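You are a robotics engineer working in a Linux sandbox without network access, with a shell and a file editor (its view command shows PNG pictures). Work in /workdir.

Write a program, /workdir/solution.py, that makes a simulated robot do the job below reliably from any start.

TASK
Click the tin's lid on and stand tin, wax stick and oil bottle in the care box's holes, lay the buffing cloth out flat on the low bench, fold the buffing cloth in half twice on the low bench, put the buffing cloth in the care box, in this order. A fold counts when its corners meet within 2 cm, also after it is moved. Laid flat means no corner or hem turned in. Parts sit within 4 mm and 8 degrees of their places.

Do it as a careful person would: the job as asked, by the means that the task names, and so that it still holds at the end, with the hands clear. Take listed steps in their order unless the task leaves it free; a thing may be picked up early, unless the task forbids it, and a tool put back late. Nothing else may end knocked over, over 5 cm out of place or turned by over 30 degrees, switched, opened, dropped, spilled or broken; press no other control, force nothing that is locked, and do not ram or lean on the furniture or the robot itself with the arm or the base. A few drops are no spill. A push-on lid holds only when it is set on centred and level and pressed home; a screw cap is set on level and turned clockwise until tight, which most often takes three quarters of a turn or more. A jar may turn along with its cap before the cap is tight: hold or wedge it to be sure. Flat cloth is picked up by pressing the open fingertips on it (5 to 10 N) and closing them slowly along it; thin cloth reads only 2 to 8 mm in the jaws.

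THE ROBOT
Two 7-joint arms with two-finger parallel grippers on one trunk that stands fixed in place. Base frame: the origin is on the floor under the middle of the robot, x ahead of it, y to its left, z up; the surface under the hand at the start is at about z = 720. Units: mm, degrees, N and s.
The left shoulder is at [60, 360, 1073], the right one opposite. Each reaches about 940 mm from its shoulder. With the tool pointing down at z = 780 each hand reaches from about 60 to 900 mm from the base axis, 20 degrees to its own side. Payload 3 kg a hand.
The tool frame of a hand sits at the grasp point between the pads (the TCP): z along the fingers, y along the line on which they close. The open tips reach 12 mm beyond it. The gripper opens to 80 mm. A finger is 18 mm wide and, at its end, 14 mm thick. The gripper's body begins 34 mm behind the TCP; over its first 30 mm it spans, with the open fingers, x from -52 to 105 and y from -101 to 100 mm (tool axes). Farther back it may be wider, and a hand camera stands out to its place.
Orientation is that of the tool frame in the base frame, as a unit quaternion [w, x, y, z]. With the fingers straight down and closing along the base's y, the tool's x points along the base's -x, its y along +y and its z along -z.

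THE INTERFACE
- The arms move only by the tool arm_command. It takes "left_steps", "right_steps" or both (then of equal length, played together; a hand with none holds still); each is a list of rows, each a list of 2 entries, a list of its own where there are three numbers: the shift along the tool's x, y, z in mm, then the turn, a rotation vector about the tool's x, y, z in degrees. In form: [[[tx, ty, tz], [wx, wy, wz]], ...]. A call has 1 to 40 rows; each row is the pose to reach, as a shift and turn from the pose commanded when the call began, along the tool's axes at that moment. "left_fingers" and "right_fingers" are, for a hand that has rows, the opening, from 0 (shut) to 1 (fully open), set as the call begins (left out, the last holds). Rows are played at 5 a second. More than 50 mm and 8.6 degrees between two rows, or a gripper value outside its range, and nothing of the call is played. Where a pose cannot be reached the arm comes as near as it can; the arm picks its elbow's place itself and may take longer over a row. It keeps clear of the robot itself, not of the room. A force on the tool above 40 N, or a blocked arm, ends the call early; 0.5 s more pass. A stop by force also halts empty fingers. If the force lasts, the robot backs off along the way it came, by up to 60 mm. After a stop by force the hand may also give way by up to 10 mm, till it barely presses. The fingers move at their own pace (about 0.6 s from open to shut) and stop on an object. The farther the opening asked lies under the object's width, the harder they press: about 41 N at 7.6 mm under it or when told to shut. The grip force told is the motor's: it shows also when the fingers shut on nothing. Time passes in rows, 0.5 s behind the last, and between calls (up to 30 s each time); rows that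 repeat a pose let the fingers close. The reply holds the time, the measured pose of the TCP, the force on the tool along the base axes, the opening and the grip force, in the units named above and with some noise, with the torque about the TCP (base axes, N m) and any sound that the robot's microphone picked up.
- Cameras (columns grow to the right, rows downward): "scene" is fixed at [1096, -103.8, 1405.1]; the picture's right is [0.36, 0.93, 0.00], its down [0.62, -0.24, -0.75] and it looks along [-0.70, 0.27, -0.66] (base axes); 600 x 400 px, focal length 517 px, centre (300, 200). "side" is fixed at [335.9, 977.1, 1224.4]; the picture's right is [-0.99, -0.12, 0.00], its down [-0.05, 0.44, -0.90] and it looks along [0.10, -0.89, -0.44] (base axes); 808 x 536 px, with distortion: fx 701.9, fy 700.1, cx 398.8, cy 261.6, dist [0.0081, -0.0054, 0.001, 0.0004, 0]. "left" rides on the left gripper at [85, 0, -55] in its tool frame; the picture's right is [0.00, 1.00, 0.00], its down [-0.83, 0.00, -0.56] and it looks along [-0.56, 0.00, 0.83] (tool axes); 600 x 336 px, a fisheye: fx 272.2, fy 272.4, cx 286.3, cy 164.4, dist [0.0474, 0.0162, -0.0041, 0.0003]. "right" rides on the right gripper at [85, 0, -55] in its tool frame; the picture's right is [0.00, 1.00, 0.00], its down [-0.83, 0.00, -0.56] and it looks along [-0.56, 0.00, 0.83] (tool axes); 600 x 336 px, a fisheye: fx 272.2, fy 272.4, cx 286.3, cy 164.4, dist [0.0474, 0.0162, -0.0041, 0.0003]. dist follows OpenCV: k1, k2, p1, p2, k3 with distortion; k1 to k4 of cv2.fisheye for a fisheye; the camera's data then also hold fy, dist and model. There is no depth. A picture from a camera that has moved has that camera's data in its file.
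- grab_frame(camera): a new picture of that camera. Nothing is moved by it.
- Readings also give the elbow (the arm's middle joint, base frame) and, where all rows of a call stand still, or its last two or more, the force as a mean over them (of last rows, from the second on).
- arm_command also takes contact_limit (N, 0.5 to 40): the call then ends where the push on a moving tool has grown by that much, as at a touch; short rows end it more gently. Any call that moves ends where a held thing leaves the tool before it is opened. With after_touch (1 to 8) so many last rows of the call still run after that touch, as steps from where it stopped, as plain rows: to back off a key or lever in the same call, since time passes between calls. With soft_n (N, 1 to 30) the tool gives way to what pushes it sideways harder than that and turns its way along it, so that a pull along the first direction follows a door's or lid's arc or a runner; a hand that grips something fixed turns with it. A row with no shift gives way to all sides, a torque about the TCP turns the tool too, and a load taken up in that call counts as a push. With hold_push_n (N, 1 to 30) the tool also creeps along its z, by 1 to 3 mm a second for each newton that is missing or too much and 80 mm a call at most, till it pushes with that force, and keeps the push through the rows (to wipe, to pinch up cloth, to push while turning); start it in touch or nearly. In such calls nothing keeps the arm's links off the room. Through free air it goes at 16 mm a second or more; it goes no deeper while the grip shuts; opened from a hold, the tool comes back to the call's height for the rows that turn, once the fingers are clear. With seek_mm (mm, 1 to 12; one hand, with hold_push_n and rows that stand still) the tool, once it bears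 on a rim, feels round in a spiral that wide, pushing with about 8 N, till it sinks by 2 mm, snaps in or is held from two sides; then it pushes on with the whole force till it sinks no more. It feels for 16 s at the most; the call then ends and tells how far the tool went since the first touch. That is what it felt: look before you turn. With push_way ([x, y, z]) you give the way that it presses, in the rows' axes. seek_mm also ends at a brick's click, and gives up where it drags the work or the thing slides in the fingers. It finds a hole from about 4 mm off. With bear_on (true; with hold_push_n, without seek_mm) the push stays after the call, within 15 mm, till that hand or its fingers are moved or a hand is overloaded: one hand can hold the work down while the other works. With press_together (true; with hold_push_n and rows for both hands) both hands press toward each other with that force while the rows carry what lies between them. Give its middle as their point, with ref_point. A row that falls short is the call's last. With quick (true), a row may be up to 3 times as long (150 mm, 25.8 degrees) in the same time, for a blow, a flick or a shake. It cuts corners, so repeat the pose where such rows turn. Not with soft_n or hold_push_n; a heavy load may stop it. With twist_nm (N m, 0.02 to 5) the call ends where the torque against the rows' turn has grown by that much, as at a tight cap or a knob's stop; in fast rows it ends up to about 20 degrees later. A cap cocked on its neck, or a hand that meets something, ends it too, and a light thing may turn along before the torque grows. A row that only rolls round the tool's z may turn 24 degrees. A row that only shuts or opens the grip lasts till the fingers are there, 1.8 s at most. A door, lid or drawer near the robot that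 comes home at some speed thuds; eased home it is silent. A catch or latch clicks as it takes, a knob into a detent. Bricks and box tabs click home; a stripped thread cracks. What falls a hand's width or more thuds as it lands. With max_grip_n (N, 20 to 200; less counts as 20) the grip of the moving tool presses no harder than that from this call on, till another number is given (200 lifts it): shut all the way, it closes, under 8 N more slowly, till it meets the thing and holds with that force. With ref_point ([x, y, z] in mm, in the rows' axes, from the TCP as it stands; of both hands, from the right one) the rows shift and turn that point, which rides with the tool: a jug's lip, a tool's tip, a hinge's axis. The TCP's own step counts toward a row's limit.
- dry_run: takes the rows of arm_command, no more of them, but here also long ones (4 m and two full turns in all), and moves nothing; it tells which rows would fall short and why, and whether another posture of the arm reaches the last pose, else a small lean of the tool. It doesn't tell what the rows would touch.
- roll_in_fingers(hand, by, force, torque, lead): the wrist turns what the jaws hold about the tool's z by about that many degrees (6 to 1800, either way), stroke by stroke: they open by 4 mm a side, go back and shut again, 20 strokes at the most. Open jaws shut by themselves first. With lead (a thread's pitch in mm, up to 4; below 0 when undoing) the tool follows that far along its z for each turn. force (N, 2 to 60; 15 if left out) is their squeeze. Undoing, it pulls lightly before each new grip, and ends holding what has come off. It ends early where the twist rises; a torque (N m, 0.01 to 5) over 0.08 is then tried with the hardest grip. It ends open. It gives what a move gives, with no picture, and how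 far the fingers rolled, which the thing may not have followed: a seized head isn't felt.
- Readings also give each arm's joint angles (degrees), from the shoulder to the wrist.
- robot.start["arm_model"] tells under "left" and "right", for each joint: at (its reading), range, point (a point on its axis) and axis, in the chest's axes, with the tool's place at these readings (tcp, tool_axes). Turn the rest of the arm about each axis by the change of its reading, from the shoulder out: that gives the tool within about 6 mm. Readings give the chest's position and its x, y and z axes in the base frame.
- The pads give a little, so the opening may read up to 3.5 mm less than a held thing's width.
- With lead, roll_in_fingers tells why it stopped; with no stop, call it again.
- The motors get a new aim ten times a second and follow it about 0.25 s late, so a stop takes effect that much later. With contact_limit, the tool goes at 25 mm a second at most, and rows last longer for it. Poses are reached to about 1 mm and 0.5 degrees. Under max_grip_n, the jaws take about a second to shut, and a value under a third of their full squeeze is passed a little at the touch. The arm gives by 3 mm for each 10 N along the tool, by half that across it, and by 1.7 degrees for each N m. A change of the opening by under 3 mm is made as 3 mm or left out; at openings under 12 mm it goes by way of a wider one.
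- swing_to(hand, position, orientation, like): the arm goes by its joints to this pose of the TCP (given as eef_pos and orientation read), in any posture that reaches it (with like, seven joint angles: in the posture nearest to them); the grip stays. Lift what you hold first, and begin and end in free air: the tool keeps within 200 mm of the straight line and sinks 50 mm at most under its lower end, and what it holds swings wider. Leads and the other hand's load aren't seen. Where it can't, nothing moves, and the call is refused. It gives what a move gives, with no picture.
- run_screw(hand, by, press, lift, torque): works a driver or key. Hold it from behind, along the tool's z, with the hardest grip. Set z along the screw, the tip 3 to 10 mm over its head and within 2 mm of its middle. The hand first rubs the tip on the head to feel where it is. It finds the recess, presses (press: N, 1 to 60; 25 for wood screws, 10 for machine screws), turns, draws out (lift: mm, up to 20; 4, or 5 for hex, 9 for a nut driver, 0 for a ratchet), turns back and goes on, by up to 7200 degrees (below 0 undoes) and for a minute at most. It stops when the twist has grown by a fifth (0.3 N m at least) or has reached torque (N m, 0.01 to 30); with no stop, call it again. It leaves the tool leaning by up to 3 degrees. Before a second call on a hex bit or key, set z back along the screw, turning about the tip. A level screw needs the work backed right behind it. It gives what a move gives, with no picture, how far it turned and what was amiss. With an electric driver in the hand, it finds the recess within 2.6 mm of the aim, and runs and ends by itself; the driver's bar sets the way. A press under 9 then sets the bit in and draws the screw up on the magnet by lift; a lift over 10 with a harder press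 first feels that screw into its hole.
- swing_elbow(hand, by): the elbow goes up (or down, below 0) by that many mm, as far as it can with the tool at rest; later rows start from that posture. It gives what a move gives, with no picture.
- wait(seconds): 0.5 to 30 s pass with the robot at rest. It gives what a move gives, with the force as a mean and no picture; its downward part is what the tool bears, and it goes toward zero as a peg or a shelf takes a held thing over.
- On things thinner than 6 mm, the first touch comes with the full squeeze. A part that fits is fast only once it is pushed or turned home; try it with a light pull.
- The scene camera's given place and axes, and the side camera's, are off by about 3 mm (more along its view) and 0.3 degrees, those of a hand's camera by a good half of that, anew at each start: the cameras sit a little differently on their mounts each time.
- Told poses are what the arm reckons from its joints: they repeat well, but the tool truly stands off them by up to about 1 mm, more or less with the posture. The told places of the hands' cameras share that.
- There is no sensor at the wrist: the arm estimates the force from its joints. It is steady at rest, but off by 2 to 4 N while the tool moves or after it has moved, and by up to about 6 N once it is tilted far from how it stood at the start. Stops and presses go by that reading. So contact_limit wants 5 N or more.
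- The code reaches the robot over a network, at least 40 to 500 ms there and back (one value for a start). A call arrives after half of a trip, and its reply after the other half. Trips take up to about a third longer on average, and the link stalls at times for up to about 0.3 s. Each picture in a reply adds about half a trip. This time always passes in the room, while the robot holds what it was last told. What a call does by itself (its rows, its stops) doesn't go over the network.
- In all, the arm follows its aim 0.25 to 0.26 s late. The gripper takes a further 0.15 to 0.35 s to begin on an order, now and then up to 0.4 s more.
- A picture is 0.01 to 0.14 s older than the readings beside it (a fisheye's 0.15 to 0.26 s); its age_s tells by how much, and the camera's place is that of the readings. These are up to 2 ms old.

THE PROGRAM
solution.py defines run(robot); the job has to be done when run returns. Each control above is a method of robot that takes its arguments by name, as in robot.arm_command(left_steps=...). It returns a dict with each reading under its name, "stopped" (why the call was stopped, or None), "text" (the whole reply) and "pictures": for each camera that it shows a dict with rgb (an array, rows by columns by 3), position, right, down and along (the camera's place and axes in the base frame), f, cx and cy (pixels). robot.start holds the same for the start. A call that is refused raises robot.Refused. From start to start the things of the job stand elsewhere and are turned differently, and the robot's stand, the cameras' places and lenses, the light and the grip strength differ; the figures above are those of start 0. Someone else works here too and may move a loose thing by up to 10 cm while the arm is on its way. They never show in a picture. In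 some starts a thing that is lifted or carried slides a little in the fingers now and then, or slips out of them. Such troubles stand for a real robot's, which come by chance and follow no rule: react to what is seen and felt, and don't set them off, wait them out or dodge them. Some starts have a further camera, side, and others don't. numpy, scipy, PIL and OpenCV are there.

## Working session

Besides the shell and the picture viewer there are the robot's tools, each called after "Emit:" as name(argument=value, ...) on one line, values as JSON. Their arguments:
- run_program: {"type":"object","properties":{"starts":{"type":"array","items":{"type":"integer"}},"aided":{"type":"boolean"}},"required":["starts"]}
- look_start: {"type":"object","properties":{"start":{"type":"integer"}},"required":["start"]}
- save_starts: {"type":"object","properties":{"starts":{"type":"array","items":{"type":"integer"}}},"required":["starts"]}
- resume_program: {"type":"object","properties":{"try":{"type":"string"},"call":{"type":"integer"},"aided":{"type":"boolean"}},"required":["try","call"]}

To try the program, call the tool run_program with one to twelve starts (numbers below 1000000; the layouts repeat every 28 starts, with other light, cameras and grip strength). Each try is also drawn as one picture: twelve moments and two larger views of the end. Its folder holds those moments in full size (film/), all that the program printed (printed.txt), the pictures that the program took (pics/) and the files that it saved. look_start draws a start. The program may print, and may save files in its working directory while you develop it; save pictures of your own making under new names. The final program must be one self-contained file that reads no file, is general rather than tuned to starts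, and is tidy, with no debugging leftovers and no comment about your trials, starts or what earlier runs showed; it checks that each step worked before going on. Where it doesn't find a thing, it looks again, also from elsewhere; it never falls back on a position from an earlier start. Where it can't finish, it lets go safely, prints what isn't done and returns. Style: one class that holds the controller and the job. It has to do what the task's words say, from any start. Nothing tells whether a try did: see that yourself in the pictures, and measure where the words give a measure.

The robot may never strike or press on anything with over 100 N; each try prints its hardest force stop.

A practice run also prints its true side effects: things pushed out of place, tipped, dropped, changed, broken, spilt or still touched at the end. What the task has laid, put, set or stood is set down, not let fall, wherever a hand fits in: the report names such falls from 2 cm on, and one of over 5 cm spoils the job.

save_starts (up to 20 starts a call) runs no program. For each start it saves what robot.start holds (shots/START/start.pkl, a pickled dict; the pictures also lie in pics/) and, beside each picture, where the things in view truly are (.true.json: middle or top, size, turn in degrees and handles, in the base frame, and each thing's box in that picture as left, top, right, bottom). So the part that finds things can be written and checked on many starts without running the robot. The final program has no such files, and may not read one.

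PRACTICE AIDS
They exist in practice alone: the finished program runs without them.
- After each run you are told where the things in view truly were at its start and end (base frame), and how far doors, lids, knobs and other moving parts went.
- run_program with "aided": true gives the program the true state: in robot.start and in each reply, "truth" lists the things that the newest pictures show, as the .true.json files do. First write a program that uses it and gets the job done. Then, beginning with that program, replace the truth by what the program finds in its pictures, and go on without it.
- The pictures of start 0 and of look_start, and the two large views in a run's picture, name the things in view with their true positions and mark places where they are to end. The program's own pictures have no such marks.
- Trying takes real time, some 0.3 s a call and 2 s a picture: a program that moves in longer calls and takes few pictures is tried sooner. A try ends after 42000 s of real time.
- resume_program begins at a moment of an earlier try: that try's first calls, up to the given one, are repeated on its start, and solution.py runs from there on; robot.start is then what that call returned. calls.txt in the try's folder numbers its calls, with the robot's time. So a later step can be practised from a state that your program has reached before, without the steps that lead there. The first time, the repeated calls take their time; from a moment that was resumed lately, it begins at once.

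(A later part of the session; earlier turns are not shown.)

```bash
cd /workdir; cat src/a_head.py src/c_geom.py src/c_geom2.py src/f_ctl.py src/i_job.py
```

```text
"""Packs a wood care box: lid on the tin; tin, wax stick and oil bottle into their holes;
the buffing cloth laid flat, folded twice and put in. Units: mm, degrees, N; base frame."""
from functools import lru_cache
from types import SimpleNamespace

import cv2
import numpy as np
from scipy.optimize import minimize
from scipy.spatial.transform import Rotation

UP = np.array([0.0, 0.0, 1.0])
SHOULDER = {'left': np.array([60.0, 360.0]), 'right': np.array([60.0, -360.0])}
CAMERA_AT = np.array([85.0, 0.0, -55.0])
CAMERA_ALONG = np.array([-0.5616, 0.0, 0.8275])

# Heights of the bench, the board and the parts of the box.
BENCH, BOARD, FLOOR, INSERT, RIM = 720.0, 737.0, 743.0, 761.0, 777.0

# Holes in the box's own frame: x, y and half the width.
HOLES = {'tin': (-65.5, 116.0, 27.8), 'stick': (9.8, 116.0, 11.3), 'bottle': (72.0, 116.0, 19.4)}

# Outlines from the middle of the foot to the middle of the top: radius, height and colour up to there.
PROFILES = {
    'lid': [(27.5, 0, 'green'), (27.5, 11, 'green'), (0, 12, 'green')],
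    'bottle': [(18, 0, 'glass'), (18, 18, 'glass'), (18, 53, 'grey'), (18, 65, 'glass'), (15, 72, 'glass'),
               (9.5, 77, 'glass'), (9.5, 92, 'cap'), (0, 92, 'cap')],
    'open tin': [(26, 0, 'mirror'), (26, 3, 'grey'), (26, 22, 'green'), (26, 34, 'grey'), (24, 34, 'grey'),
                 (0, 34, 'polish')],
    'tin': [(26, 0, 'mirror'), (26, 3, 'grey'), (26, 22, 'green'), (26, 26, 'grey'), (27.5, 26, 'green'),
            (27.5, 37, 'green'), (0, 38, 'green')],
    'stick': [(10, 0, 'wax'), (10, 23, 'wax'), (10, 50, 'grey'), (10, 57, 'wax'), (7.5, 62, 'wax'), (0, 62, 'wax')],
}
TELLTALES = {'lid': ('green',), 'bottle': ('glass',), 'open tin': ('polish', 'green'), 'tin': ('green',),
             'stick': ('wax',)}

# How high over a thing's foot the grasp point goes.
GRIP_HEIGHT = {'lid': 15, 'bottle': 65, 'open tin': 26, 'tin': 41, 'stick': 54}

# Side of the square cloth, how far inside a hem the middle of a pinching finger goes, and how much a pinch gathers.
CLOTH, INSET, PLEAT = 350.0, 14.0, 40.0

# The way down for a cloth folded in four, steep so that its plies land together: height over the end, distance to it.
STEEP = np.array([(166, 165), (143, 147), (127, 108), (81, 80), (31, 35), (11, 5), (0, 0)], float)

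# The way down for the open cloth, level at first so that its hem trails from the first touch.
SWEEP = [(291, 290), (250, 190), (200, 115), (150, 62), (100, 28), (50, 8), (0, 0)]

# After so many seconds the cloth is not begun anew.
PATIENCE = 4200


def unit(v):
    return np.asarray(v, float) / np.linalg.norm(v)


def turn(axis, degrees):
    return Rotation.from_rotvec(unit(axis) * degrees, degrees=True).as_matrix()


def heading(degrees):
    return np.array([np.cos(np.radians(degrees)), np.sin(np.radians(degrees)), 0.0])


def azimuth(v):
    return np.degrees(np.arctan2(v[1], v[0]))


def wrap(degrees, period=360):
    return (degrees + period / 2) % period - period / 2


def angle_between(a, b):
    return np.degrees(Rotation.from_matrix(a.T @ b).magnitude())


def at(xy, z):
    return np.array([xy[0], xy[1], z], float)


def tool(camera_side, lean=0.0, toward=None):
    """Fingers down with the camera toward an azimuth; the tips then lean toward another (default: the same)."""
    down = np.column_stack([heading(camera_side), heading(camera_side - 90), -UP])
    return turn(heading((camera_side if toward is None else toward) - 90), lean) @ down


def project(picture, points):
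    """Pixels (column, row) of points in a hand camera's fisheye picture."""
    axes = np.array([picture['right'], picture['down'], picture['along']], np.float32)
    c = (points - picture['position']).astype(np.float32) @ axes.T
    r = np.hypot(c[..., 0], c[..., 1]) + 1e-6
    t = np.arctan2(r, c[..., 2])
    k1, k2, k3, k4 = (float(k) for k in picture['dist'])
    t2 = t * t
    s = t * (1 + t2 * (k1 + t2 * (k2 + t2 * (k3 + t2 * k4)))) / r
    return np.stack([picture['cx'] + picture['f'] * c[..., 0] * s, picture['cy'] + picture['fy'] * c[..., 1] * s], -1)


def sample(image, pixels):
    return cv2.remap(image, pixels.astype(np.float32), None, cv2.INTER_LINEAR)


def grid(low, high, z, step):
    """Points of a level plane; rows run along x and columns along y."""
    x, y = np.meshgrid(np.arange(low[0], high[0], step), np.arange(low[1], high[1], step), indexing='ij')
    return np.stack([x, y, np.full(x.shape, float(z))], -1)


def twist(hand, position, axes):
    """Splits a tool's turn into its lean (a rotation vector) and its camera's azimuth, unwound as the wrist needs."""
    normal = np.cross(-UP, axes[:, 2])
    lean = normal / max(np.linalg.norm(normal), 1e-9) * np.degrees(np.arccos(np.clip(-axes[2, 2], -1, 1)))
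    side = azimuth(Rotation.from_rotvec(-lean, degrees=True).apply(axes[:, 0]))
    middle = wrist_middle(hand, position)
    return lean, middle + wrap(side - middle)


def wrist_middle(hand, position):
    """The camera's azimuth with the last joint in the middle of its range."""
    return azimuth(position[:2] - SHOULDER[hand]) + (135 if hand == 'left' else 225)


def extension(hand, pose):
    """How far the wrist stands from the shoulder; the arm works well from about 230 to 710 mm."""
    back = pose[0] - 207 * pose[1][:, 2] - at(SHOULDER[hand], 1073)
    along = back @ pose[1][:, 2]
    return np.hypot(along, np.linalg.norm(back - along * pose[1][:, 2]) - 88)


def at_ease(hand, pose):
    return 230 < extension(hand, pose) < 712 and abs(twist(hand, *pose)[1] - wrist_middle(hand, pose[0])) < 150


def rows_needed(hand, start, end, step, pace):
    (lean0, side0), (lean1, side1) = twist(hand, *start), twist(hand, *end)
    degrees = np.linalg.norm(lean1 - lean0) + abs(side1 - side0)
    return max(1, int(np.ceil(max(np.linalg.norm(end[0] - start[0]) / step, degrees / pace))))


def between(hand, start, end, count):
    (lean0, side0), (lean1, side1) = twist(hand, *start), twist(hand, *end)
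    return [(start[0] + t * (end[0] - start[0]),
             Rotation.from_rotvec(lean0 + t * (lean1 - lean0), degrees=True).as_matrix()
             @ tool(side0 + t * (side1 - side0))) for t in np.arange(1, count + 1) / count]


def raised(pose, by):
    return pose[0] + by * UP, pose[1]


def hand_gap(pose, opening, points):
    """The least distance between some points and the hand, which is taken as a few boxes."""
    half = opening / 2
    boxes = np.array([[(-23, 0, -100), (23, 101, -34)], [(-52, 0, -84), (-22, 17, -44)],
                      [(72, 0, -85), (112, 22, -47)], [(-55, 0, -280), (55, 55, -100)],
                      [(-9, half, -12), (9, half + 14, 12)], [(-11, half, -34), (11, half + 27, -12)]])
    local = (points - pose[0]) @ pose[1]
    local[:, 1] = abs(local[:, 1])
    beyond = np.maximum(np.maximum(boxes[:, :1] - local, local - boxes[:, 1:]), 0)
    return np.linalg.norm(beyond, axis=2).min()


class CareBoxJob:
    """The controller of both arms, and the job."""

    def __init__(self, robot):
        self.robot = robot
        self.reading = robot.start
        self.aim = {hand: self.pose(hand) for hand in SHOULDER}
        self.white = {hand: bench_tint(robot.start['pictures'][hand]) for hand in SHOULDER}
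        self.camera_error = {hand: np.zeros(2) for hand in SHOULDER}
        self.box = None
        self.bench = None
        self.things = {}
        self.load = None
        self.sounds = ''
        self.lid_on = False

    # ---------------------------------------------------------------- arms and cameras

    @staticmethod
    def attempt(step, *arguments, **options):
        """Does a step if it can; tells whether it could."""
        try:
            step(*arguments, **options)
        except RuntimeError as error:
            log('ERROR (attempt)', step.__name__, error)  #D
            return False
        return True

    def pose(self, hand):
        w, x, y, z = self.reading[hand + '_orientation']
        return np.array(self.reading[hand + '_eef_pos'], float), Rotation.from_quat([x, y, z, w]).as_matrix()

    def opening(self, hand):
        return self.reading[hand + '_opening']

    def rows(self, hand, path):
        position, axes = self.aim[hand]
        return [[((p - position) @ axes).tolist(), Rotation.from_matrix(axes.T @ a).as_rotvec(degrees=True).tolist()]
                for p, a in path]

    def play(self, paths, fingers=None, **options):
        """Plays a list of poses for each hand; tells whether a touch ended it. Any other stop is an error."""
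        feeling = 'contact_limit' in options or 'hold_push_n' in options
        for first in range(0, len(next(iter(paths.values()))), 40):
            call = {hand + '_steps': self.rows(hand, path[first:first + 40]) for hand, path in paths.items()}
            call.update({hand + '_fingers': width / 80 for hand, width in (fingers or {}).items()})
            self.reading = self.robot.arm_command(**call, **options)
            self.sounds += str(self.reading.get('heard') or '')
            stopped, short = self.reading['stopped'], any('out of reach' in key for key in self.reading)
            dev_call(self, paths, first, options)  #D
            for hand, path in paths.items():
                (position, axes), (goal, goal_axes) = self.pose(hand), path[first:first + 40][-1]
                if stopped or feeling or np.linalg.norm(position - goal) > 2:
                    self.aim[hand] = position, axes
                else:
                    self.aim[hand] = goal, goal_axes
            if stopped and 'left the tool' in stopped:
                self.load = None
            elif stopped and feeling:
                return True
            if stopped or short:
                raise RuntimeError(stopped or 'an arm fell short')
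        return False

    def move(self, *legs, step=45, pace=8, rest=0, fingers=None, **options):
        """Goes straight through the legs, each of which gives a pose for one hand or both."""
        paths = {hand: [self.aim[hand]] for leg in legs for hand in leg}
        for leg in legs:
            ends = {hand: leg.get(hand, path[-1]) for hand, path in paths.items()}
            count = max(rows_needed(hand, paths[hand][-1], end, step, pace) for hand, end in ends.items())
            for hand, end in ends.items():
                paths[hand] += between(hand, paths[hand][-1], end, count)
        return self.play({hand: path[1:] + path[-1:] * rest for hand, path in paths.items()}, fingers, **options)

    def stay(self, hands, rows, width=None, **options):
        fingers = None if width is None else {hand: width for hand in hands}
        return self.play({hand: [self.aim[hand]] * rows for hand in hands}, fingers, **options)

    def settle(self, hand, pose, **options):
        """Moves to a pose in free air and takes out what the arm misses it by."""
        self.move({hand: pose}, rest=2, **options)
        if np.linalg.norm(self.pose(hand)[0] - pose[0]) > 0.4:
            self.aim[hand] = self.pose(hand)
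            self.move({hand: pose}, rest=1)

    def swing(self, hand, pose):
        """Goes through free air to a pose, and arrives with the elbow up."""
        reach = azimuth(pose[0][:2] - SHOULDER[hand])
        roll = twist(hand, *pose)[1] - 180 - reach
        sign = 1 if hand == 'right' else -1
        x, y, z, w = Rotation.from_matrix(pose[1]).as_quat().tolist()
        try:
            self.reading = self.robot.swing_to(hand=hand, position=pose[0].tolist(), orientation=[w, x, y, z],
                                               like=[float(sign * reach), 20, 0, 110, 0, 60, float(-sign * roll)])
        except self.robot.Refused as refusal:
            raise RuntimeError(str(refusal)) from refusal
        dev_call(self, {hand: [pose]}, 0, {'swing': 1})  #D
        self.aim[hand] = self.pose(hand)
        if self.reading['stopped']:
            raise RuntimeError(self.reading['stopped'])

    def can_follow(self, hand, poses):
        if not all(at_ease(hand, pose) for pose in poses):
            return False
        path = [self.aim[hand]]
        for pose in poses:
            path += between(hand, path[-1], pose, min(rows_needed(hand, path[-1], pose, 200, 40), 39 // len(poses)))
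        reply = self.robot.dry_run(**{hand + '_steps': self.rows(hand, path[1:])})
        dev_dry(self, hand, poses, reply)  #D
        return not any('fall short' in key for key in reply)

    def picture(self, hand):
        reply = self.robot.grab_frame(camera=hand)
        picture = dict(reply['pictures'][hand])
        across, down = self.camera_error[hand]
        picture['position'] = picture['position'] + across * picture['right'] + down * picture['down']
        dev_picture(self, hand, picture, reply)  #D
        load = self.load if self.load and self.load.hand == hand else None
        return prepare(picture, self.white[hand], self.pose(hand), self.opening(hand), load)

    @staticmethod
    def viewpoint(target, distance, side=180, slant=0):
        """The pose from which a hand's camera looks at a point from above, or by a slant from its own side."""
        axes = tool(side, 34 - slant)
        return target - axes @ (distance * CAMERA_ALONG + CAMERA_AT), axes

    def look(self, hand, pose):
        self.move({hand: pose}, rest=2, fingers=None if self.load else {hand: 80})
        return self.picture(hand)

    def overlook(self, target, distance, side=90, hand='left'):
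        """A picture of a point from as nearly above as the arm allows."""
        poses = [self.viewpoint(target, distance, side, slant) for slant in range(0, 60, 5)]
        picture = self.look(hand, next((pose for pose in poses if extension(hand, pose) < 680), poses[-1]))
        self.raise_elbows([hand])
        return picture

    def rise(self, hand, z):
        position, axes = self.aim[hand]
        if position[2] < z - 1:
            away = position[:2] - SHOULDER[hand]
            clear = SHOULDER[hand] + unit(away) * np.clip(np.linalg.norm(away), 400, 720)
            self.move({hand: (at(position, min(z, max(position[2], 830))), axes)}, {hand: (at(clear, z), axes)})

    def park(self, hand):
        place = at(SHOULDER[hand] + (440, 0), 1100)
        if np.linalg.norm(self.aim[hand][0] - place) > 10:
            if not self.attempt(self.rise, hand, 950) and self.aim[hand][0][2] < 880:
                self.attempt(self.move, {hand: raised(self.aim[hand], 890 - self.aim[hand][0][2])})
            self.swing(hand, (place, tool(180)))

    def unwind(self, hand):
        """Brings an arm whose elbow has wandered back into a plain posture."""
        joints = self.reading[hand + '_joint angles']
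        if max(abs(joints[2]), abs(joints[4])) > 25:
            self.rise(hand, 950)
            position, axes = self.aim[hand]
            away = SHOULDER[hand] + 540 * unit(position[:2] - SHOULDER[hand])
            self.swing(hand, (at(away, 1000), tool(150 if hand == 'left' else 260)))

    def raise_elbows(self, hands=tuple(SHOULDER)):
        """Lifts an elbow that has wandered sideways, with the tool at rest."""
        for hand in hands:
            joints = self.reading[hand + '_joint angles']
            if abs(joints[1]) > 12 and abs(joints[2]) > 30:
                try:
                    self.reading = self.robot.swing_elbow(hand=hand, by=200)
                except self.robot.Refused:
                    continue
                dev_call(self, {hand: [self.aim[hand]]}, 0, {'elbow': 1})  #D
                self.aim[hand] = self.pose(hand)

    # ---------------------------------------------------------------- the job

    def take_stock(self):
        """Looks where the box stands, and if that is news, where the things are."""
        if self.find_box():
            names = ['tin'] if self.lid_on else ['lid', 'open tin']
            self.survey([name for name in names + ['stick', 'bottle'] if not (self.load and self.load.name == name)
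                         and not (name in self.things and self.in_hole(name, self.things[name]))])

    def recover(self):
        """After a step with the small things has failed: sets down what is still held, and frees the hands."""
        self.stay(SHOULDER, 3)
        if self.load and self.opening(self.load.hand) < 8:
            self.load = None
        for hand in SHOULDER:
            holds = self.load and self.load.hand == hand
            self.move({hand: raised(self.aim[hand], max(900 - self.aim[hand][0][2], 0))},
                      fingers=None if holds else {hand: 80})
        if self.load and (self.load.hand == 'right' or self.load.name == 'lid'):
            self.put_aside()
        self.take_stock()
        if self.load:
            self.put_aside()

    def persist(self, step, *arguments, tries=4):
        for _ in range(tries - 1):
            try:
                return step(*arguments)
            except RuntimeError as error:
                log('ERROR', error)  #D
                self.attempt(self.recover)
        return step(*arguments)
```

```bash
cd /workdir; cat src/g_rigid.py
```

```text
    # ---------------------------------------------------------------- finding the box and the things

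    def in_box(self, x, y, z):
        return self.box.middle + self.box.axes @ (x, y, z)

    def seat(self, name):
        return self.in_box(*HOLES[name][:2], FLOOR + height(name) / 2)

    def in_hole(self, name, pose):
        return name in HOLES and tilt(pose) < 1 and np.linalg.norm(pose.middle - self.seat(name)) < 5

    def find_box(self):
        """Finds the box, and how far the left camera sits off its told place; tells whether the box has been moved."""
        self.park('right')
        old = self.box
        stowed = [name for name, pose in self.things.items() if self.in_hole(name, pose)]
        targets = [(540, 60), (540, -120), (560, 240), (660, 60), (440, 0)]
        for target in [None, old.middle + (30, 80, 0), *targets] if old else targets:
            box = old if target is None else spot_box(self.overlook(at(target, INSERT), 440, 180))
            if not box:
                continue
            over = box.middle + box.axes @ (5, 116, INSERT + 150 + (60 if self.load else 0))
            box, error, contrast = fit_box([self.look('left', (over, tool(side))) for side in (235, 145, 55)], box)
            log('box', box.middle.round(1), round(azimuth(box.axes[:, 0]), 1), 'camera', error.round(1), 'contrast %.2f' % contrast)  #D
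            if contrast > 0.5:
                self.box = box
                self.bench = at(box.middle, BENCH) if old is None else self.bench
                self.camera_error['left'] += error
                self.things.update({name: SimpleNamespace(middle=self.seat(name), axes=box.axes) for name in stowed})
                return old is None or np.linalg.norm(box.middle - old.middle) > 5
        raise RuntimeError('the care box was not found')

    def box_in_place(self, picture):
        box, _, contrast = fit_box([picture], self.box)
        shift = box.middle + 116 * box.axes[:, 1] - self.in_box(0, 116, 0)
        log('    box check', shift.round(1), 'contrast %.2f' % contrast)  #D
        return contrast > 0.3 and np.linalg.norm(shift) < 5

    def survey(self, names, around=None):
        """Looks for things from three sides: all over the board and the bench, or close round a point."""
        self.rise('left', 880)
        self.unwind('left')
        if around is None:
            views = [(self.in_box(-20, 200, BOARD), 320, 90, 30), (self.in_box(0, 200, BOARD), 320, 180, 30),
                     (self.in_box(50, 150, BOARD), 430, 180, 0)]
        else:
            views = [(around, 260, 80, 15), (around, 260, 190, 15), (around, 280, 135, -10),
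                     (around, 300, 180, 35), (around, 300, 120, 35)]
        poses = [pose for pose in (self.viewpoint(*view) for view in views) if at_ease('left', pose)][:3]
        pictures = [self.look('left', pose) for pose in poses if self.can_follow('left', [pose])][::-1]
        for name in names:
            self.things.pop(name, None)
        for name in sorted(names, key=list(PROFILES).index):
            pose = search(name, pictures, self.box, self.things) if len(pictures) > 1 else None
            dev_thing(self, name, pose, 'survey')  #D
            if pose and pose.match > (0.5 if name == 'lid' else 0.08):
                self.things[name] = pose

    def find(self, name):
        """Makes sure that a thing's place is known; unless it stands upright, it is looked at from close by."""
        for around in (None, self.in_box(-60, 330, BOARD), self.in_box(200, 200, BOARD), self.in_box(0, 0, BOARD)):
            if name not in self.things:
                self.survey([name], around)
        if name in self.things and tilt(self.things[name]) > 1:
            self.survey([name], self.things[name].middle)
        if name not in self.things:
            raise RuntimeError(f'the {name} was not found')
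        return self.things[name]

    def confirm(self, name, picture):
        """Refits a thing in a close picture, and tells how far it moved; forgets it if it is no longer there."""
        old = self.things.pop(name)
        middle, spread = old.middle, np.array([4, 4, 0, 0, 0, 8])
        if tilt(old) < 1:
            middle = at(middle, terrain(self.box, outside(name, old)).max() + height(name) / 2)
        above = RIM - 4 if self.in_hole(name, old) else 0
        pose = climb(matcher(name, [picture], 4, self.things, above=above), middle, old.axes, spread)
        pose = climb(matcher(name, [picture], 1.5, self.things, above=above), pose.middle, pose.axes, spread / 4, 8, 30)
        dev_thing(self, name, pose, 'confirm')  #D
        if pose.match < (0.6 if name == 'lid' else 0.15):
            raise RuntimeError(f'the {name} is no longer in its place')
        self.things[name] = pose
        return np.linalg.norm(pose.middle - old.middle)

    def obstacles(self, name, pose, ground):
        """Points of what stands round a pose, but for the named thing and the ground that it rests on."""
        points = grid(pose[0] - 250, pose[0] + 250, 0, 3).reshape(-1, 3)
        points[:, 2] = terrain(self.box, points)
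        level = points[:, 2] <= ground + 1
        points[level & (np.linalg.norm(points[:, :2] - pose[0][:2], axis=1) < 75), 2] -= 10
        keep = ~level | (np.arange(len(points)) % 7 == 0)
        return np.vstack([points[keep]] + [outside(other, p) for other, p in self.things.items() if other != name])

    def choose(self, hand, name, poses, width, ground, before=(), enough=8):
        """Of some poses, the first that is clear enough of all else and in reach; failing that, the clearest."""
        gaps = [min(hand_gap(pose, width, self.obstacles(name, pose, ground)), enough) for pose in poses]
        order = [k for k in np.argsort(np.negative(gaps), kind='stable') if gaps[k] > 0.5 and at_ease(hand, poses[k])]
        for k in order[:10]:
            if self.can_follow(hand, [*before, raised(poses[k], 100), poses[k]]):
                log('   chose', k, 'gap %.1f' % gaps[k], 'side %.0f' % twist(hand, *poses[k])[1])  #D
                return poses[k]
        return None

    # ---------------------------------------------------------------- picking and placing

    def grip_poses(self, name, lean=0):
        """Ways to take a thing: from above if it stands, else across it with the hand leaning toward its top."""
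        thing = self.things[name]
        axis = thing.axes[:, 2]
        if tilt(thing) < 1:
            point = thing.middle + (GRIP_HEIGHT[name] - height(name) / 2) * UP
            sides = np.arange(45, 300, 15.0) if name != 'stick' else azimuth(thing.axes[:, 0]) + np.arange(0, 360, 90)
            return [(point, tool(side)) for side in sorted(sides, key=lambda side: abs(wrap(side - 165)))]
        point = thing.middle + axis * (height(name) / 2 - (12 if squat(name) else 18))
        point[2] = max(point[2], outside(name, thing)[:, 2].min() + 14.5 + 9 * np.sin(np.radians(lean)))
        return [(point, tool(azimuth(axis) + flip, lean, azimuth(-axis))) for flip in (0, 180)]

    def ground_under(self, name):
        return terrain(self.box, outside(name, self.things[name])).min()

    def pick(self, hand, name, grip):
        """Takes a thing by the given pose, which follows the thing if a last look shows it a little elsewhere."""
        width = 2 * radius(name)
        self.rise(hand, 865)
        hover = raised(grip, max(outside(name, self.things[name])[:, 2].max() + 45 - grip[0][2], 60))
        self.move({hand: (at(grip[0], max(hover[0][2], 865)), grip[1])}, {hand: hover}, rest=2, fingers={hand: 80})
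        old = self.things[name]
        if self.confirm(name, self.picture(hand)) > 12:
            raise RuntimeError(f'the {name} has been moved')
        thing = self.things[name]
        spin = thing.axes @ old.axes.T if name == 'stick' or tilt(thing) > 1 else np.eye(3)
        grip = thing.middle + spin @ (grip[0] - old.middle), spin @ grip[1]
        self.settle(hand, raised(grip, 32), fingers={hand: min(width + 18, 80)})
        if self.move({hand: grip}, step=8, contact_limit=8):
            self.things.pop(name)
            raise RuntimeError(f'the fingers met something on the way to the {name}')
        self.stay([hand], 3, 0)
        del self.things[name]
        if abs(self.opening(hand) - width + 1) > 5:
            raise RuntimeError(f'the {name} is not in the fingers')
        position, axes = self.pose(hand)
        middle = (thing.middle - position) @ axes * (1, 0, 1)
        self.load = SimpleNamespace(name=name, hand=hand, middle=middle, axes=axes.T @ thing.axes)

    def holding_at(self, middle, axes):
        """The hand's pose, turned as given, that puts the middle of its load at a point."""
        return middle - axes @ self.load.middle, axes

    def carry(self, pose, over=0):
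        """Carries the load to a pose, clear of what stands on the way."""
        hand, name = self.load.hand, self.load.name
        start = self.aim[hand]
        way = np.linspace(start[0], pose[0], 20)
        tops = [outside(other, thing)[:, 2].max() for other, thing in self.things.items()
                if np.linalg.norm(way[:, :2] - thing.middle[:2], axis=1).min() < 85]
        z = max(max([RIM, *tops]) + 14 + GRIP_HEIGHT[name], 820, start[0][2] + over)
        self.move({hand: (at(start[0], z), start[1])}, {hand: (at(pose[0], max(z, pose[0][2])), pose[1])},
                  {hand: pose}, step=30, rest=2)

    def release(self, spare=20):
        hand, self.load = self.load.hand, None
        self.stay([hand], 2, min(self.opening(hand) + spare, 80))
        position, axes = self.aim[hand]
        self.move({hand: (position - 35 * axes[:, 2], axes)}, step=12)

    def set_down(self, pose):
        """Sets the load down at a pose, by touch, and lets go."""
        hand, name = self.load.hand, self.load.name
        self.carry(raised(pose, 15))
        self.move({hand: raised(pose, -12)}, step=4, contact_limit=6)
        position, axes = self.pose(hand)
        self.things[name] = SimpleNamespace(middle=position + axes @ self.load.middle, axes=axes @ self.load.axes)
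        self.release()

    def free_spots(self, name):
        """Places on the bench in front of the board that the left hand reaches with ease."""
        spots = [self.in_box(x, y, BENCH) for x in (215, 245, 275) for y in (150, 200, 100, 50, 0, -50)]
        spots = [spot for spot in spots if np.linalg.norm(spot[:2] - SHOULDER['left']) < 775
                 and all(np.linalg.norm(spot[:2] - p.middle[:2]) > 90 for o, p in self.things.items() if o != name)]
        return sorted(spots, key=lambda spot: np.linalg.norm(spot[:2] - SHOULDER['left']) > 730)

    def resting_poses(self, name, grip, lean, sides):
        """Poses of a hand with this grip that rest the thing on a free spot, leaning as given toward each side."""
        thing = self.things[name]
        axis = thing.axes[:, 2]
        spin = azimuth(axis) if tilt(thing) > 1 else azimuth(grip[1][:, 0])
        tip = turn(heading(spin + 90), lean - tilt(thing))
        lowest = ((outside(name, thing) - grip[0]) @ tip.T)[:, 2].min()
        poses = []
        for spot in self.free_spots(name):
            for side in sides:
                change = turn(UP, side - spin) @ tip
                poses.append((at(spot + change @ (grip[0] - thing.middle), BENCH - lowest), change @ grip[1]))
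        return poses

    def stand_up(self, name):
        """Moves a thing to a free spot: upright if a hand can manage that, else lying so that it can next time."""
        slope, width, ground = tilt(self.things[name]), 2 * radius(name) + 18, self.ground_under(name)
        rock = 22 if squat(name) else 0
        if slope < 50:
            ways = [(hand, min(slope, lean), 0, range(55, 415, 45)) for hand in SHOULDER for lean in (30, 15, 0)]
        else:
            ways = [('left', 24, rock, (55, 40, 70)), ('left', 0, 90, (55,)), ('right', 0, 90, (55, 145, 190))]
        self.unwind('left')
        for hand, lean, end_lean, sides in ways:
            if hand == 'right':
                self.park('left')
            for option in self.grip_poses(name, lean)[:1 if end_lean < 90 < 2 * slope else 6]:
                grip = self.choose(hand, name, [option], width, ground, enough=3)
                rest = grip and self.choose(hand, name, self.resting_poses(name, grip, end_lean, sides), width, BENCH,
                                            [raised(grip, 100)])
                if rest:
                    self.pick(hand, name, grip)
                    self.set_down(rest)
                    if hand == 'right':
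                        self.park(hand)
                    return self.survey([name], self.things[name].middle)
        self.things.pop(name)
        raise RuntimeError(f'no hand can get at the {name}')

    def standing(self, name, firmly=False):
        """Has a thing stand upright in the left hand's reach, and if asked wholly on one level, as it must to be pressed on."""
        for _ in range(4):
            thing = self.find(name)
            ring = thing.middle + (radius(name) - 2) * np.array([heading(a) for a in range(0, 360, 20)])
            handy = at_ease('left', (at(thing.middle, 880), tool(180)))
            if tilt(thing) < 1 and handy and not (firmly and np.ptp(terrain(self.box, ring)) > 0):
                return
            self.stand_up(name)
        raise RuntimeError(f'the {name} does not stand')

    def take(self, name):
        self.unwind('left')
        grip = self.choose('left', name, self.grip_poses(name), 2 * radius(name) + 18, self.ground_under(name))
        if grip is None:
            self.things.pop(name)
            raise RuntimeError(f'the left hand cannot get at the {name}')
        self.pick('left', name, grip)

    def put_aside(self):
        """Sets the load down on a free spot, turned as it is."""
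        hand, name = self.load.hand, self.load.name
        axes = self.aim[hand][1]
        lowest = outside(name, SimpleNamespace(middle=0, axes=axes @ self.load.axes))[:, 2].min()
        poses = [self.holding_at(at(spot, BENCH - lowest), axes) for spot in self.free_spots(name)]
        pose = self.choose(hand, name, poses, 2 * radius(name) + 18, BENCH)
        if pose is None:
            raise RuntimeError(f'there is no free spot for the {name}')
        self.set_down(pose)

    # ---------------------------------------------------------------- lid, tin, wax stick and bottle

    def over_tin(self, axes):
        """The hand's pose, turned as given, with the lid in it home on the tin."""
        rise = height('tin') - height('open tin') / 2 - height('lid') / 2
        return self.holding_at(self.things['open tin'].middle + rise * UP, axes)

    def press_lid(self, home):
        """Sets the lid on, feels for the rim if it sits high, and presses; tells whether it clicked."""
        self.settle('left', raised(home, 16))
        self.sounds = ''
        self.move({'left': raised(home, -6)}, step=3, contact_limit=6)
        log('   lid touch', (self.pose('left')[0] - home[0]).round(1))  #D
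        touch = self.pose('left')[0][2]
        if touch > home[0][2] + 4:
            self.stay(['left'], 3, hold_push_n=10, seek_mm=4)
            log('   lid seek', (self.pose('left')[0] - home[0]).round(1))  #D
        if 'snap' not in self.sounds and self.pose('left')[0][2] < max(home[0][2] + 6.5, touch - 4):
            self.stay(['left'], 8, hold_push_n=30)
            if 'snap' not in self.sounds:
                self.move({'left': raised(self.aim['left'], -16)}, step=1, contact_limit=40)
        log('   lid pressed', (self.pose('left')[0] - home[0]).round(1), self.sounds)  #D
        return 'snap' in self.sounds

    def close_tin(self):
        """Clicks the lid on, and is left holding the shut tin by it."""
        self.standing('open tin', firmly=True)
        self.standing('lid')
        self.take('lid')
        side = azimuth(self.aim['left'][1][:, 0])
        sides = sorted(np.arange(45, 300, 15.0), key=lambda s: abs(wrap(s - side)))
        home = self.choose('left', 'open tin', [self.over_tin(tool(s)) for s in sides], 70, BOARD)
        if home is None:
            raise RuntimeError('the lid cannot be brought over the tin')
        for shift in (0, 2.5, -2.5):
            self.carry(raised(home, 70))
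            if self.confirm('open tin', self.picture('left')) > 12:
                raise RuntimeError('the tin has been moved')
            home = self.over_tin(home[1])
            if self.press_lid((home[0] + shift * home[1][:, 0], home[1])):
                position, axes = self.pose('left')
                self.load.name, self.lid_on = 'tin', True
                self.load.middle = (self.things.pop('open tin').middle + 2 * UP - position) @ axes * (1, 0, 1)
                self.load.middle[2] = GRIP_HEIGHT['tin'] - height('tin') / 2
                return self.move({'left': raised(self.aim['left'], 30)})
        raise RuntimeError('the lid did not click')

    def over_hole(self, name):
        """The hand's pose with its load in the hole."""
        axes = self.aim['left'][1]
        if name == 'stick':
            spins = wrap(azimuth(self.box.axes[:, 0]) - azimuth((axes @ self.load.axes)[:, 0]) + np.arange(0, 360, 90))
        else:
            spins = np.arange(-180, 180, 6.0)
        poses = [self.holding_at(self.seat(name), turn(UP, spin) @ axes) for spin in sorted(spins, key=abs)]
        home = self.choose('left', name, poses, self.opening('left') + 7, FLOOR, enough=3)
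        if home is None:
            raise RuntimeError(f'the {name} cannot be brought over its hole')
        return home

    def stow(self, name):
        """Stands a thing in its hole."""
        if not self.load:
            if self.in_hole(name, self.find(name)):
                return
            self.standing(name)
            self.take(name)
        home, depth = self.over_hole(name), INSERT - FLOOR
        self.carry(raised(home, depth + 30))
        if not self.box_in_place(self.picture('left')):
            self.rise('left', 950)
            self.take_stock()
            home = self.over_hole(name)
            self.carry(raised(home, depth + 30))
        self.settle('left', raised(home, depth + 6))
        self.move({'left': raised(home, -6)}, step=3, contact_limit=6)
        log('   insert', name, (self.pose('left')[0] - home[0]).round(1))  #D
        if self.pose('left')[0][2] > home[0][2] + 5:
            self.stay(['left'], 3, hold_push_n=8, seek_mm=4)
            log('   seek', name, (self.pose('left')[0] - home[0]).round(1))  #D
        if self.pose('left')[0][2] > home[0][2] + 10:
            raise RuntimeError(f'the {name} did not go into its hole')
        self.things[name] = SimpleNamespace(middle=self.seat(name), axes=self.box.axes)
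        self.release(7)
        self.move({'left': raised(home, 70)}, rest=2, fingers={'left': 80})
        self.confirm(name, self.picture('left'))
        if not self.in_hole(name, self.things[name]):
            del self.things[name]
            raise RuntimeError(f'the {name} does not stand in its hole')
```

```bash
cd /workdir; cat src/d_see.py src/e_sheet.py | cut -c1-170
```

```text
def tint(rgb):
    """log(red / green) and log(blue / green) of each pixel."""
    logs = np.log(cv2.GaussianBlur(rgb.astype(np.float32), (0, 0), 0.6) + 6)
    return logs[..., [0, 2]] - logs[..., 1:2]


def bench_tint(picture):
    """The tint of the bench's wood in this camera: the commonest warm one among the light pixels on the bench."""
    pixels = project(picture, grid((350, -300), (900, 700), BENCH, 8))
    tints, light = sample(tint(picture['rgb']), pixels), sample(picture['rgb'], pixels).mean(2)
    seen = (light > 0) & (pixels[..., 1] < 220)
    tints = tints[seen & (light >= np.median(light[seen]))]
    warm = tints[tints[:, 0] - tints[:, 1] >= np.median(tints[:, 0] - tints[:, 1])]
    return np.median(warm, 0)


def prepare(picture, white, pose, opening, load=None):
    """The picture with its tints, and with a mask of the pixels that the hand and its load do not cover."""
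    clear = np.zeros(picture['rgb'].shape[:2], np.float32)
    clear[2:-25, 2:-2] = 1
    covers = [[(x, side * (opening / 2 + y), z) for x in (-10, 10)
               for y, z in ((0, 12), (13, 12), (0, -8), (28, -22), (28, -34), (12, -34))] for side in (-1, 1)]
    for points in covers + ([outside(load.name, load)] if load else []):
        hull = cv2.convexHull(project(picture, np.array(points) @ pose[1].T + pose[0]).round().astype(np.int32))
        cv2.fillConvexPoly(clear, hull, 0)
        cv2.polylines(clear, [hull], True, 0, 13)
    return dict(picture, clear=clear, tint=tint(picture['rgb']) - white)


def evidence(picture, colour):
    """From -1 (no) to 1 (yes) for each pixel: has it this colour? Greys are common, so they count for less."""
    if colour not in picture:
        u, v = picture['tint'][..., 0], picture['tint'][..., 1]
        if colour in ('grey', 'mirror'):
            doubt = np.clip(-0.5 * (u + 0.025), -0.012, 0.012) if colour == 'grey' else 0
            margin = np.minimum(0.24 - np.hypot(u + 0.07, v - 0.07), doubt)
        else:
            hue, tolerance, least = COLOURS[colour]
            saturation = np.hypot(u, v)
            off = np.abs(wrap(np.degrees(np.arctan2(v, u)) - hue))
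            margin = np.minimum(saturation - least, np.radians(tolerance - off) * saturation)
        picture[colour] = (np.clip(margin / 0.04, -1, 1) * picture['clear']).astype(np.float32)
    return picture[colour]


@lru_cache(maxsize=None)
def surface(name, step):
    """Points on a thing, about its middle, with their normals (as long as their areas) and colours."""
    points, normals, colours = [], [], []
    r0, z0 = 0, 0
    for r1, z1, colour in PROFILES[name]:
        rings = int(np.ceil(np.hypot(r1 - r0, z1 - z0) / step))
        for t in (np.arange(rings) + 0.5) / rings:
            r, z = r0 + t * (r1 - r0), z0 + t * (z1 - z0)
            count = 4 * int(np.ceil(r * 1.8 / step))
            for k in np.arange(count) + 0.5:
                if name == 'stick':
                    side, along = divmod(4 * k / count, 1)
                    out = heading(90 * side)
                    point, girth = r * (out + (2 * along - 1) * heading(90 * side + 90)), 8 * r
                else:
                    out = heading(360 * k / count)
                    point, girth = r * out, 2 * np.pi * r
                points.append(point + (z - height(name) / 2) * UP)
                normals.append(((z1 - z0) * out + (r0 - r1) * UP) * girth / count / rings)
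                colours.append(colour)
        r0, z0 = r1, z1
    return np.array(points, np.float32), np.array(normals, np.float32), np.array(colours)


def height(name):
    return PROFILES[name][-1][1]


def radius(name):
    return PROFILES[name][0][0]


def outside(name, pose, step=4):
    return surface(name, step)[0] @ pose.axes.T + pose.middle


def tilt(pose):
    return np.degrees(np.arccos(np.clip(pose.axes[2, 2], -1, 1)))


def terrain(box, points):
    """Height of the bench, the board or the box under these points."""
    x, y = np.moveaxis((points - box.middle) @ box.axes, -1, 0)[:2]
    z = np.where((abs(x) < 135) & (abs(y - 50) < 220), BOARD, BENCH)
    z = np.where((abs(x) < 120) & (abs(y) < 157.5), RIM, z)
    z = np.where((abs(x) < 112) & (abs(y + 37) < 112.5), FLOOR, z)
    z = np.where((abs(x) < 112) & (abs(y - 116) < 33.5), INSERT, z)
    for hole_x, hole_y, half in HOLES.values():
        z = np.where(np.hypot(x - hole_x, y - hole_y) < half + 5, FLOOR, z)
    return z


def squat(name):
    return height(name) < 2 * radius(name)


def matcher(name, pictures, step, others=None, box=None, above=0):
    """A function that rates many poses of a thing at once: their scores, and those of a perfect match.
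    What other things cover, or what is not above a height, does not count. With a box given, a pose must rest."""
    points, normals, colours = surface(name, step)
    kinds, kind = np.unique(colours, return_inverse=True)
    views = []
    for picture in pictures:
        covered = np.zeros_like(picture['clear'])
        for other, pose in (others or {}).items():
            hull = cv2.convexHull(project(picture, outside(other, pose)).round().astype(np.int32))
            cv2.fillConvexPoly(covered, hull, 1)
            cv2.polylines(covered, [hull], True, 1, 3)
        images = [np.minimum(evidence(picture, k), 1 - 1.2 * covered) if box else evidence(picture, k) * (1 - covered)
                  for k in kinds]
        stack = np.vstack([cv2.GaussianBlur(image, (0, 0), 0.3 + 0.3 * step) for image in images])
        views.append((picture, stack, picture['clear'] * (1 - covered)))

    def rate(middles, axes):
        axes = axes.astype(np.float32).transpose(0, 2, 1)
        where, facing = points @ axes + middles[:, None].astype(np.float32), normals @ axes
        facing *= where[..., 2:] > above
        score, best = 0, 0
        for picture, stack, clear in views:
            rows, columns = clear.shape
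            sight = picture['position'].astype(np.float32) - where
            distance = np.linalg.norm(picture['position'] - middles, axis=1, keepdims=True)
            area = np.maximum(np.einsum('ijk,ijk->ij', facing, sight), 0) * picture['f'] ** 2 / distance ** 3
            pixels = np.clip(project(picture, where), 0, (columns - 1, rows - 1)).astype(np.float32)
            best += (area * sample(clear, pixels)).sum(1)
            pixels[..., 1] += rows * kind
            score += (area * sample(stack, pixels)).sum(1)
        if box:
            gaps = np.sort(where[:, ::3, 2] - terrain(box, where[:, ::3]), axis=1)
            score -= 0.02 * best * (np.clip(gaps[:, 0] - 5, 0, 20) + np.clip(-gaps[:, gaps.shape[1] // 12] - 4, 0, 20))
        return score, best
    return rate


def climb(rate, middle, axes, spread, rounds=14, count=50):
    """The best pose nearby; spread gives the mm along and the degrees about x, y and z that are searched."""
    random = np.random.default_rng(0)
    mean, covariance = np.zeros(6), np.eye(6)
    for _ in range(rounds):
        tries = random.multivariate_normal(mean, covariance, count)
        steps = tries * spread
        turns = Rotation.from_rotvec(steps[:, 3:], degrees=True).as_matrix()
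        good = tries[np.argsort(-rate(middle + steps[:, :3], turns @ axes)[0])[:count // 5]]
        covariance = 0.4 * covariance + 0.6 * (good - mean).T @ (good - mean) / len(good)
        mean = good.mean(0)
    mean = mean * spread
    middle, axes = middle + mean[:3], Rotation.from_rotvec(mean[3:], degrees=True).as_matrix() @ axes
    score, best = (value[0] for value in rate(middle[None], axes[None]))
    return SimpleNamespace(middle=middle, axes=axes, score=score, match=score / max(best, 100))


def search(name, pictures, box, others):
    """Finds a thing, standing, leaning or lying, in pictures taken from two places or more."""
    plane = grid(box.middle - (230, 230, 0), box.middle + (400, 650, 0), BOARD + 15, 3)
    peaks = []
    for colour in TELLTALES[name]:
        for picture in pictures[:2]:
            heat = np.maximum(sample(evidence(picture, colour), project(picture, plane)), 0)
            heat = cv2.GaussianBlur(heat, (0, 0), 3)
            spots = np.argwhere((heat == cv2.dilate(heat, np.ones((13, 13)))) & (heat > 0.15))
            peaks += [plane[i, j] for i, j in sorted(spots, key=lambda s: -heat[s[0], s[1]])[:10]]
    random = np.random.default_rng(0)
    rough, rate = matcher(name, pictures, 8, others, box), matcher(name, pictures, 4, others, box)
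    found = []
    for lean in (0, 30, 90, 180) if squat(name) else (0, 90):
        guesses = []
        for peak in peaks:
            axes = Rotation.from_euler('ZY', [(a, lean) for a in random.uniform(0, 360, 150)], degrees=True).as_matrix()
            middles = peak + random.normal(0, 0.12 * height(name) + 6, (150, 3))
            middles[:, 2] = terrain(box, middles) + (radius(name) if lean == 90 else height(name) / 2)
            score = rough(middles, axes)[0]
            guesses.append((score.max(), middles[score.argmax()], axes[score.argmax()]))
        for _, middle, axes in sorted(guesses, key=lambda guess: -guess[0])[:3]:
            pose = climb(rate, middle, axes, (6, 6, 4, 12, 12, 20) if lean % 180 else (6, 6, 4, 0, 0, 20))
            if lean == 0 or (tilt(pose) > 15 if squat(name) else 50 < tilt(pose) < 130):
                found.append((pose.score * (1.15 if lean == 0 else 1), pose))
    return max(found, key=lambda entry: entry[0], default=(0, None))[1]


def shades(picture):
    """Two images: one is high on the wood round the holes and low in them, one is high on the tops of the walls."""
    return np.moveaxis(picture['rgb'].astype(np.float32) @ np.array([[1, 0], [0, 0], [-0.7, 1]], np.float32), -1, 0)


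def spot_box(picture):
    """The box's rough pose, by the thin light lines that the tops of its walls make; None if it is not to be seen."""
    plane = grid((50, -700), (1050, 600), RIM, 2.5)
    pixels = project(picture, plane)
    view = np.log(sample(shades(picture)[1], pixels) + 10)
    lines = np.tanh(4 * cv2.morphologyEx(view, cv2.MORPH_TOPHAT, np.ones((7, 7)))) * sample(picture['clear'], pixels)
    lines -= cv2.GaussianBlur(lines, (0, 0), 6)
    patch = grid((-200, -200), (200, 200), 0, 2.5)
    best = 0.12, None
    for yaw in range(-42, 43, 2):
        axes = turn(UP, yaw)
        x, y, _ = np.moveaxis(patch @ axes, -1, 0)
        walls = (abs(x) < 120) & (abs(y) < 157.5) & ((abs(x) > 112) | (abs(y) > 149.5) | (abs(y - 78.7) < 4))
        likeness = cv2.matchTemplate(lines, walls.astype(np.float32) / walls.sum().item(), cv2.TM_CCORR)
        i, j = np.unravel_index(likeness.argmax(), likeness.shape)
        if likeness[i, j] > best[0]:
            best = likeness[i, j], SimpleNamespace(middle=at(plane[i, j] + 200, 0), axes=axes)
    log('    spot %.2f' % best[0])  #D
    return best[1]


def box_edges():
    """Points on the rims of the holes and on the edges of the walls' tops, with the ways to their light sides."""
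    rims, walls = [], []
    for name, (x, y, half) in HOLES.items():
        for angle in np.arange(0, 360, 7.5) + 3.75:
            normal = heading(90 * round(angle / 90) if name == 'stick' else angle)
            rims.append(((x, y, INSERT) + half * heading(angle) / (heading(angle) @ normal), normal))
    for sign in (-1, 1):
        for edge in (-1, 1):
            walls += [((x, 116 + 37.3 * sign + 4 * edge, RIM), (0, -edge, 0)) for x in range(-105, 106, 7)]
            walls += [((116 * sign + 4 * edge, y, RIM), (-edge, 0, 0)) for y in (*range(88, 145, 3), *range(0, 70, 6))]
    return [np.array(edges, float).swapaxes(0, 1) for edges in (rims, walls)]


def fit_box(pictures, box):
    """Fits the box in close pictures. If they are several, taken with the hand turned differently, they also tell how
    far the camera sits off its told place. Gives the box's pose, that error and the contrast at the walls."""
    edges = box_edges()

    def contrasts(v, images, width):
        error, totals = np.append(v[3:], (0, 0)), np.zeros((2, 2))
        for picture, pair in zip(pictures, images):
            for total, image, (points, normals) in zip(totals, pair, edges):
                sides = np.stack([points + width * normals, points - width * normals]) @ turn(UP, v[2]).T + at(v, 0)
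                pixels = project(picture, sides - error[0] * picture['right'] - error[1] * picture['down'])
                (light, dark), seen = sample(image, pixels), sample(picture['clear'], pixels).min(0)
                total += seen @ np.tanh((light - dark) / 50), seen.sum()
        return totals[:, 0] / np.maximum(totals[:, 1], 60)

    v = np.array([*box.middle[:2], azimuth(box.axes[:, 0]), 0, 0][:5 if len(pictures) > 1 else 3])
    for width in (4, 2, 1.5):
        images = [[cv2.GaussianBlur(image, (0, 0), 0.6 * width) for image in shades(picture)] for picture in pictures]
        simplex = v + np.vstack([0 * v, np.eye(len(v)) * width / 2])
        v = minimize(lambda w: -contrasts(w, images, width) @ (1, 0.3), v, method='Nelder-Mead',
                     options={'initial_simplex': simplex, 'xatol': 0.03}).x
    return SimpleNamespace(middle=at(v, 0), axes=turn(UP, v[2])), v[3:], contrasts(v, images, 4)[1]


def largest_patch(mask):
    """The pixels (column, row) round the largest patch of a mask."""
    mask = cv2.morphologyEx(mask.astype(np.uint8), cv2.MORPH_OPEN, np.ones((3, 3), np.uint8))
    contours = cv2.findContours(mask, cv2.RETR_EXTERNAL, cv2.CHAIN_APPROX_NONE)[0]
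    contour = max(contours, key=cv2.contourArea, default=None)
    if contour is None or cv2.contourArea(contour) < 300:
        raise RuntimeError('the cloth is not to be seen')
    return contour[:, 0]


def cloth_outline(pictures, middle, reach, step, z=BENCH + 2):
    """The outline of the cloth on a level plane, within some reach of a point. Later pictures count for more."""
    plane = grid(middle[:2] - reach, middle[:2] + reach, z, step)
    votes = sum(3 ** k * sample(evidence(picture, 'cloth'), project(picture, plane)) for k, picture in enumerate(pictures))
    columns, rows = largest_patch(votes > 0).T
    return plane[rows, columns]


def area(outline):
    return cv2.contourArea(outline[:, :2].astype(np.float32))


def corner(outline, toward):
    """The point of an outline that sticks out most toward an azimuth, and whether it is a clean right angle."""
    around = np.roll(outline, -np.argmax(outline @ heading(toward)), 0)
    tip, hems, offsets = around[0], [], []
    for side in (around, around[::-1]):
        distance = np.linalg.norm(side - tip, axis=1)
        points = side[np.argmax(distance > 10):np.argmax(distance > 55)]
        if len(points) < 5:
            return SimpleNamespace(point=tip, clean=False)
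        hem = unit(points[-3:].mean(0) - points[:3].mean(0))
        hems.append(hem)
        offsets.append(abs(np.cross(points - tip, hem)[:, 2]).max())
    log('    corner', tip[:2].round(), 'angle %.0f' % np.degrees(np.arccos(hems[0] @ hems[1])), np.round(offsets, 1))  #D
    return SimpleNamespace(point=tip, clean=abs(hems[0] @ hems[1]) < 0.3 and max(offsets) < 7)


def corner_spread(outline, toward):
    """How far apart the corners of the plies lie; they make steps where the outline sticks out toward an azimuth."""
    tip = outline[np.argmax(outline @ heading(toward))]
    near = outline[np.linalg.norm(outline - tip, axis=1) < 45]
    first, last = (near[np.argmax(near @ heading(toward + side))] for side in (-31, 31))
    return np.linalg.norm(first - last)


def quad(outline):
    """The four corners of a sheet (near right, near left, far left, far right), and how far its hems stray."""
    yaw = wrap(cv2.minAreaRect(outline[:, :2].astype(np.float32))[2], 90)
    corners = np.array([outline[np.argmax(outline @ heading(yaw + side))] for side in (225, 135, 45, 315)])
    polygon = corners[:, :2].astype(np.float32)
    return corners, max(abs(cv2.pointPolygonTest(polygon, (float(x), float(y)), True)) for x, y, _ in outline[::3])


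def sides(corners):
    """Lengths of the near, left, far and right sides."""
    return np.linalg.norm(np.roll(corners, -1, 0) - corners, axis=1)


def taut(hang, travel):
    """The way down that keeps a hanging cloth taut, level at first and steep at last: height over the end, distance to it."""
    return [(t * (hang + 15), t * t * travel) for t in np.linspace(1, 0, 7)]


def lowest_sight(picture):
    """The line of sight to the lowest tip of the hanging cloth."""
    pixels = largest_patch(evidence(picture, 'cloth') > 0)
    matrix = np.array([[picture['f'], 0, picture['cx']], [0, picture['fy'], picture['cy']], [0, 0, 1]])
    flat = cv2.fisheye.undistortPoints(pixels[None].astype(float), matrix, np.array(picture['dist'], float))[0]
    sights = flat @ np.array([picture['right'], picture['down']]) + picture['along']
    return unit(sights[np.argmin(sights[:, 2] / np.hypot(sights[:, 0], sights[:, 1]))])


def meeting(origins, sights):
    """The point nearest to some lines, and how far it is off them."""
    across = np.eye(3) - np.einsum('ij,ik->ijk', sights, sights)
    point = np.linalg.solve(across.sum(0), np.einsum('ijk,ik->j', across, origins))
    return point, np.linalg.norm(np.einsum('ijk,ik->ij', across, point - origins), axis=1).max()
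```

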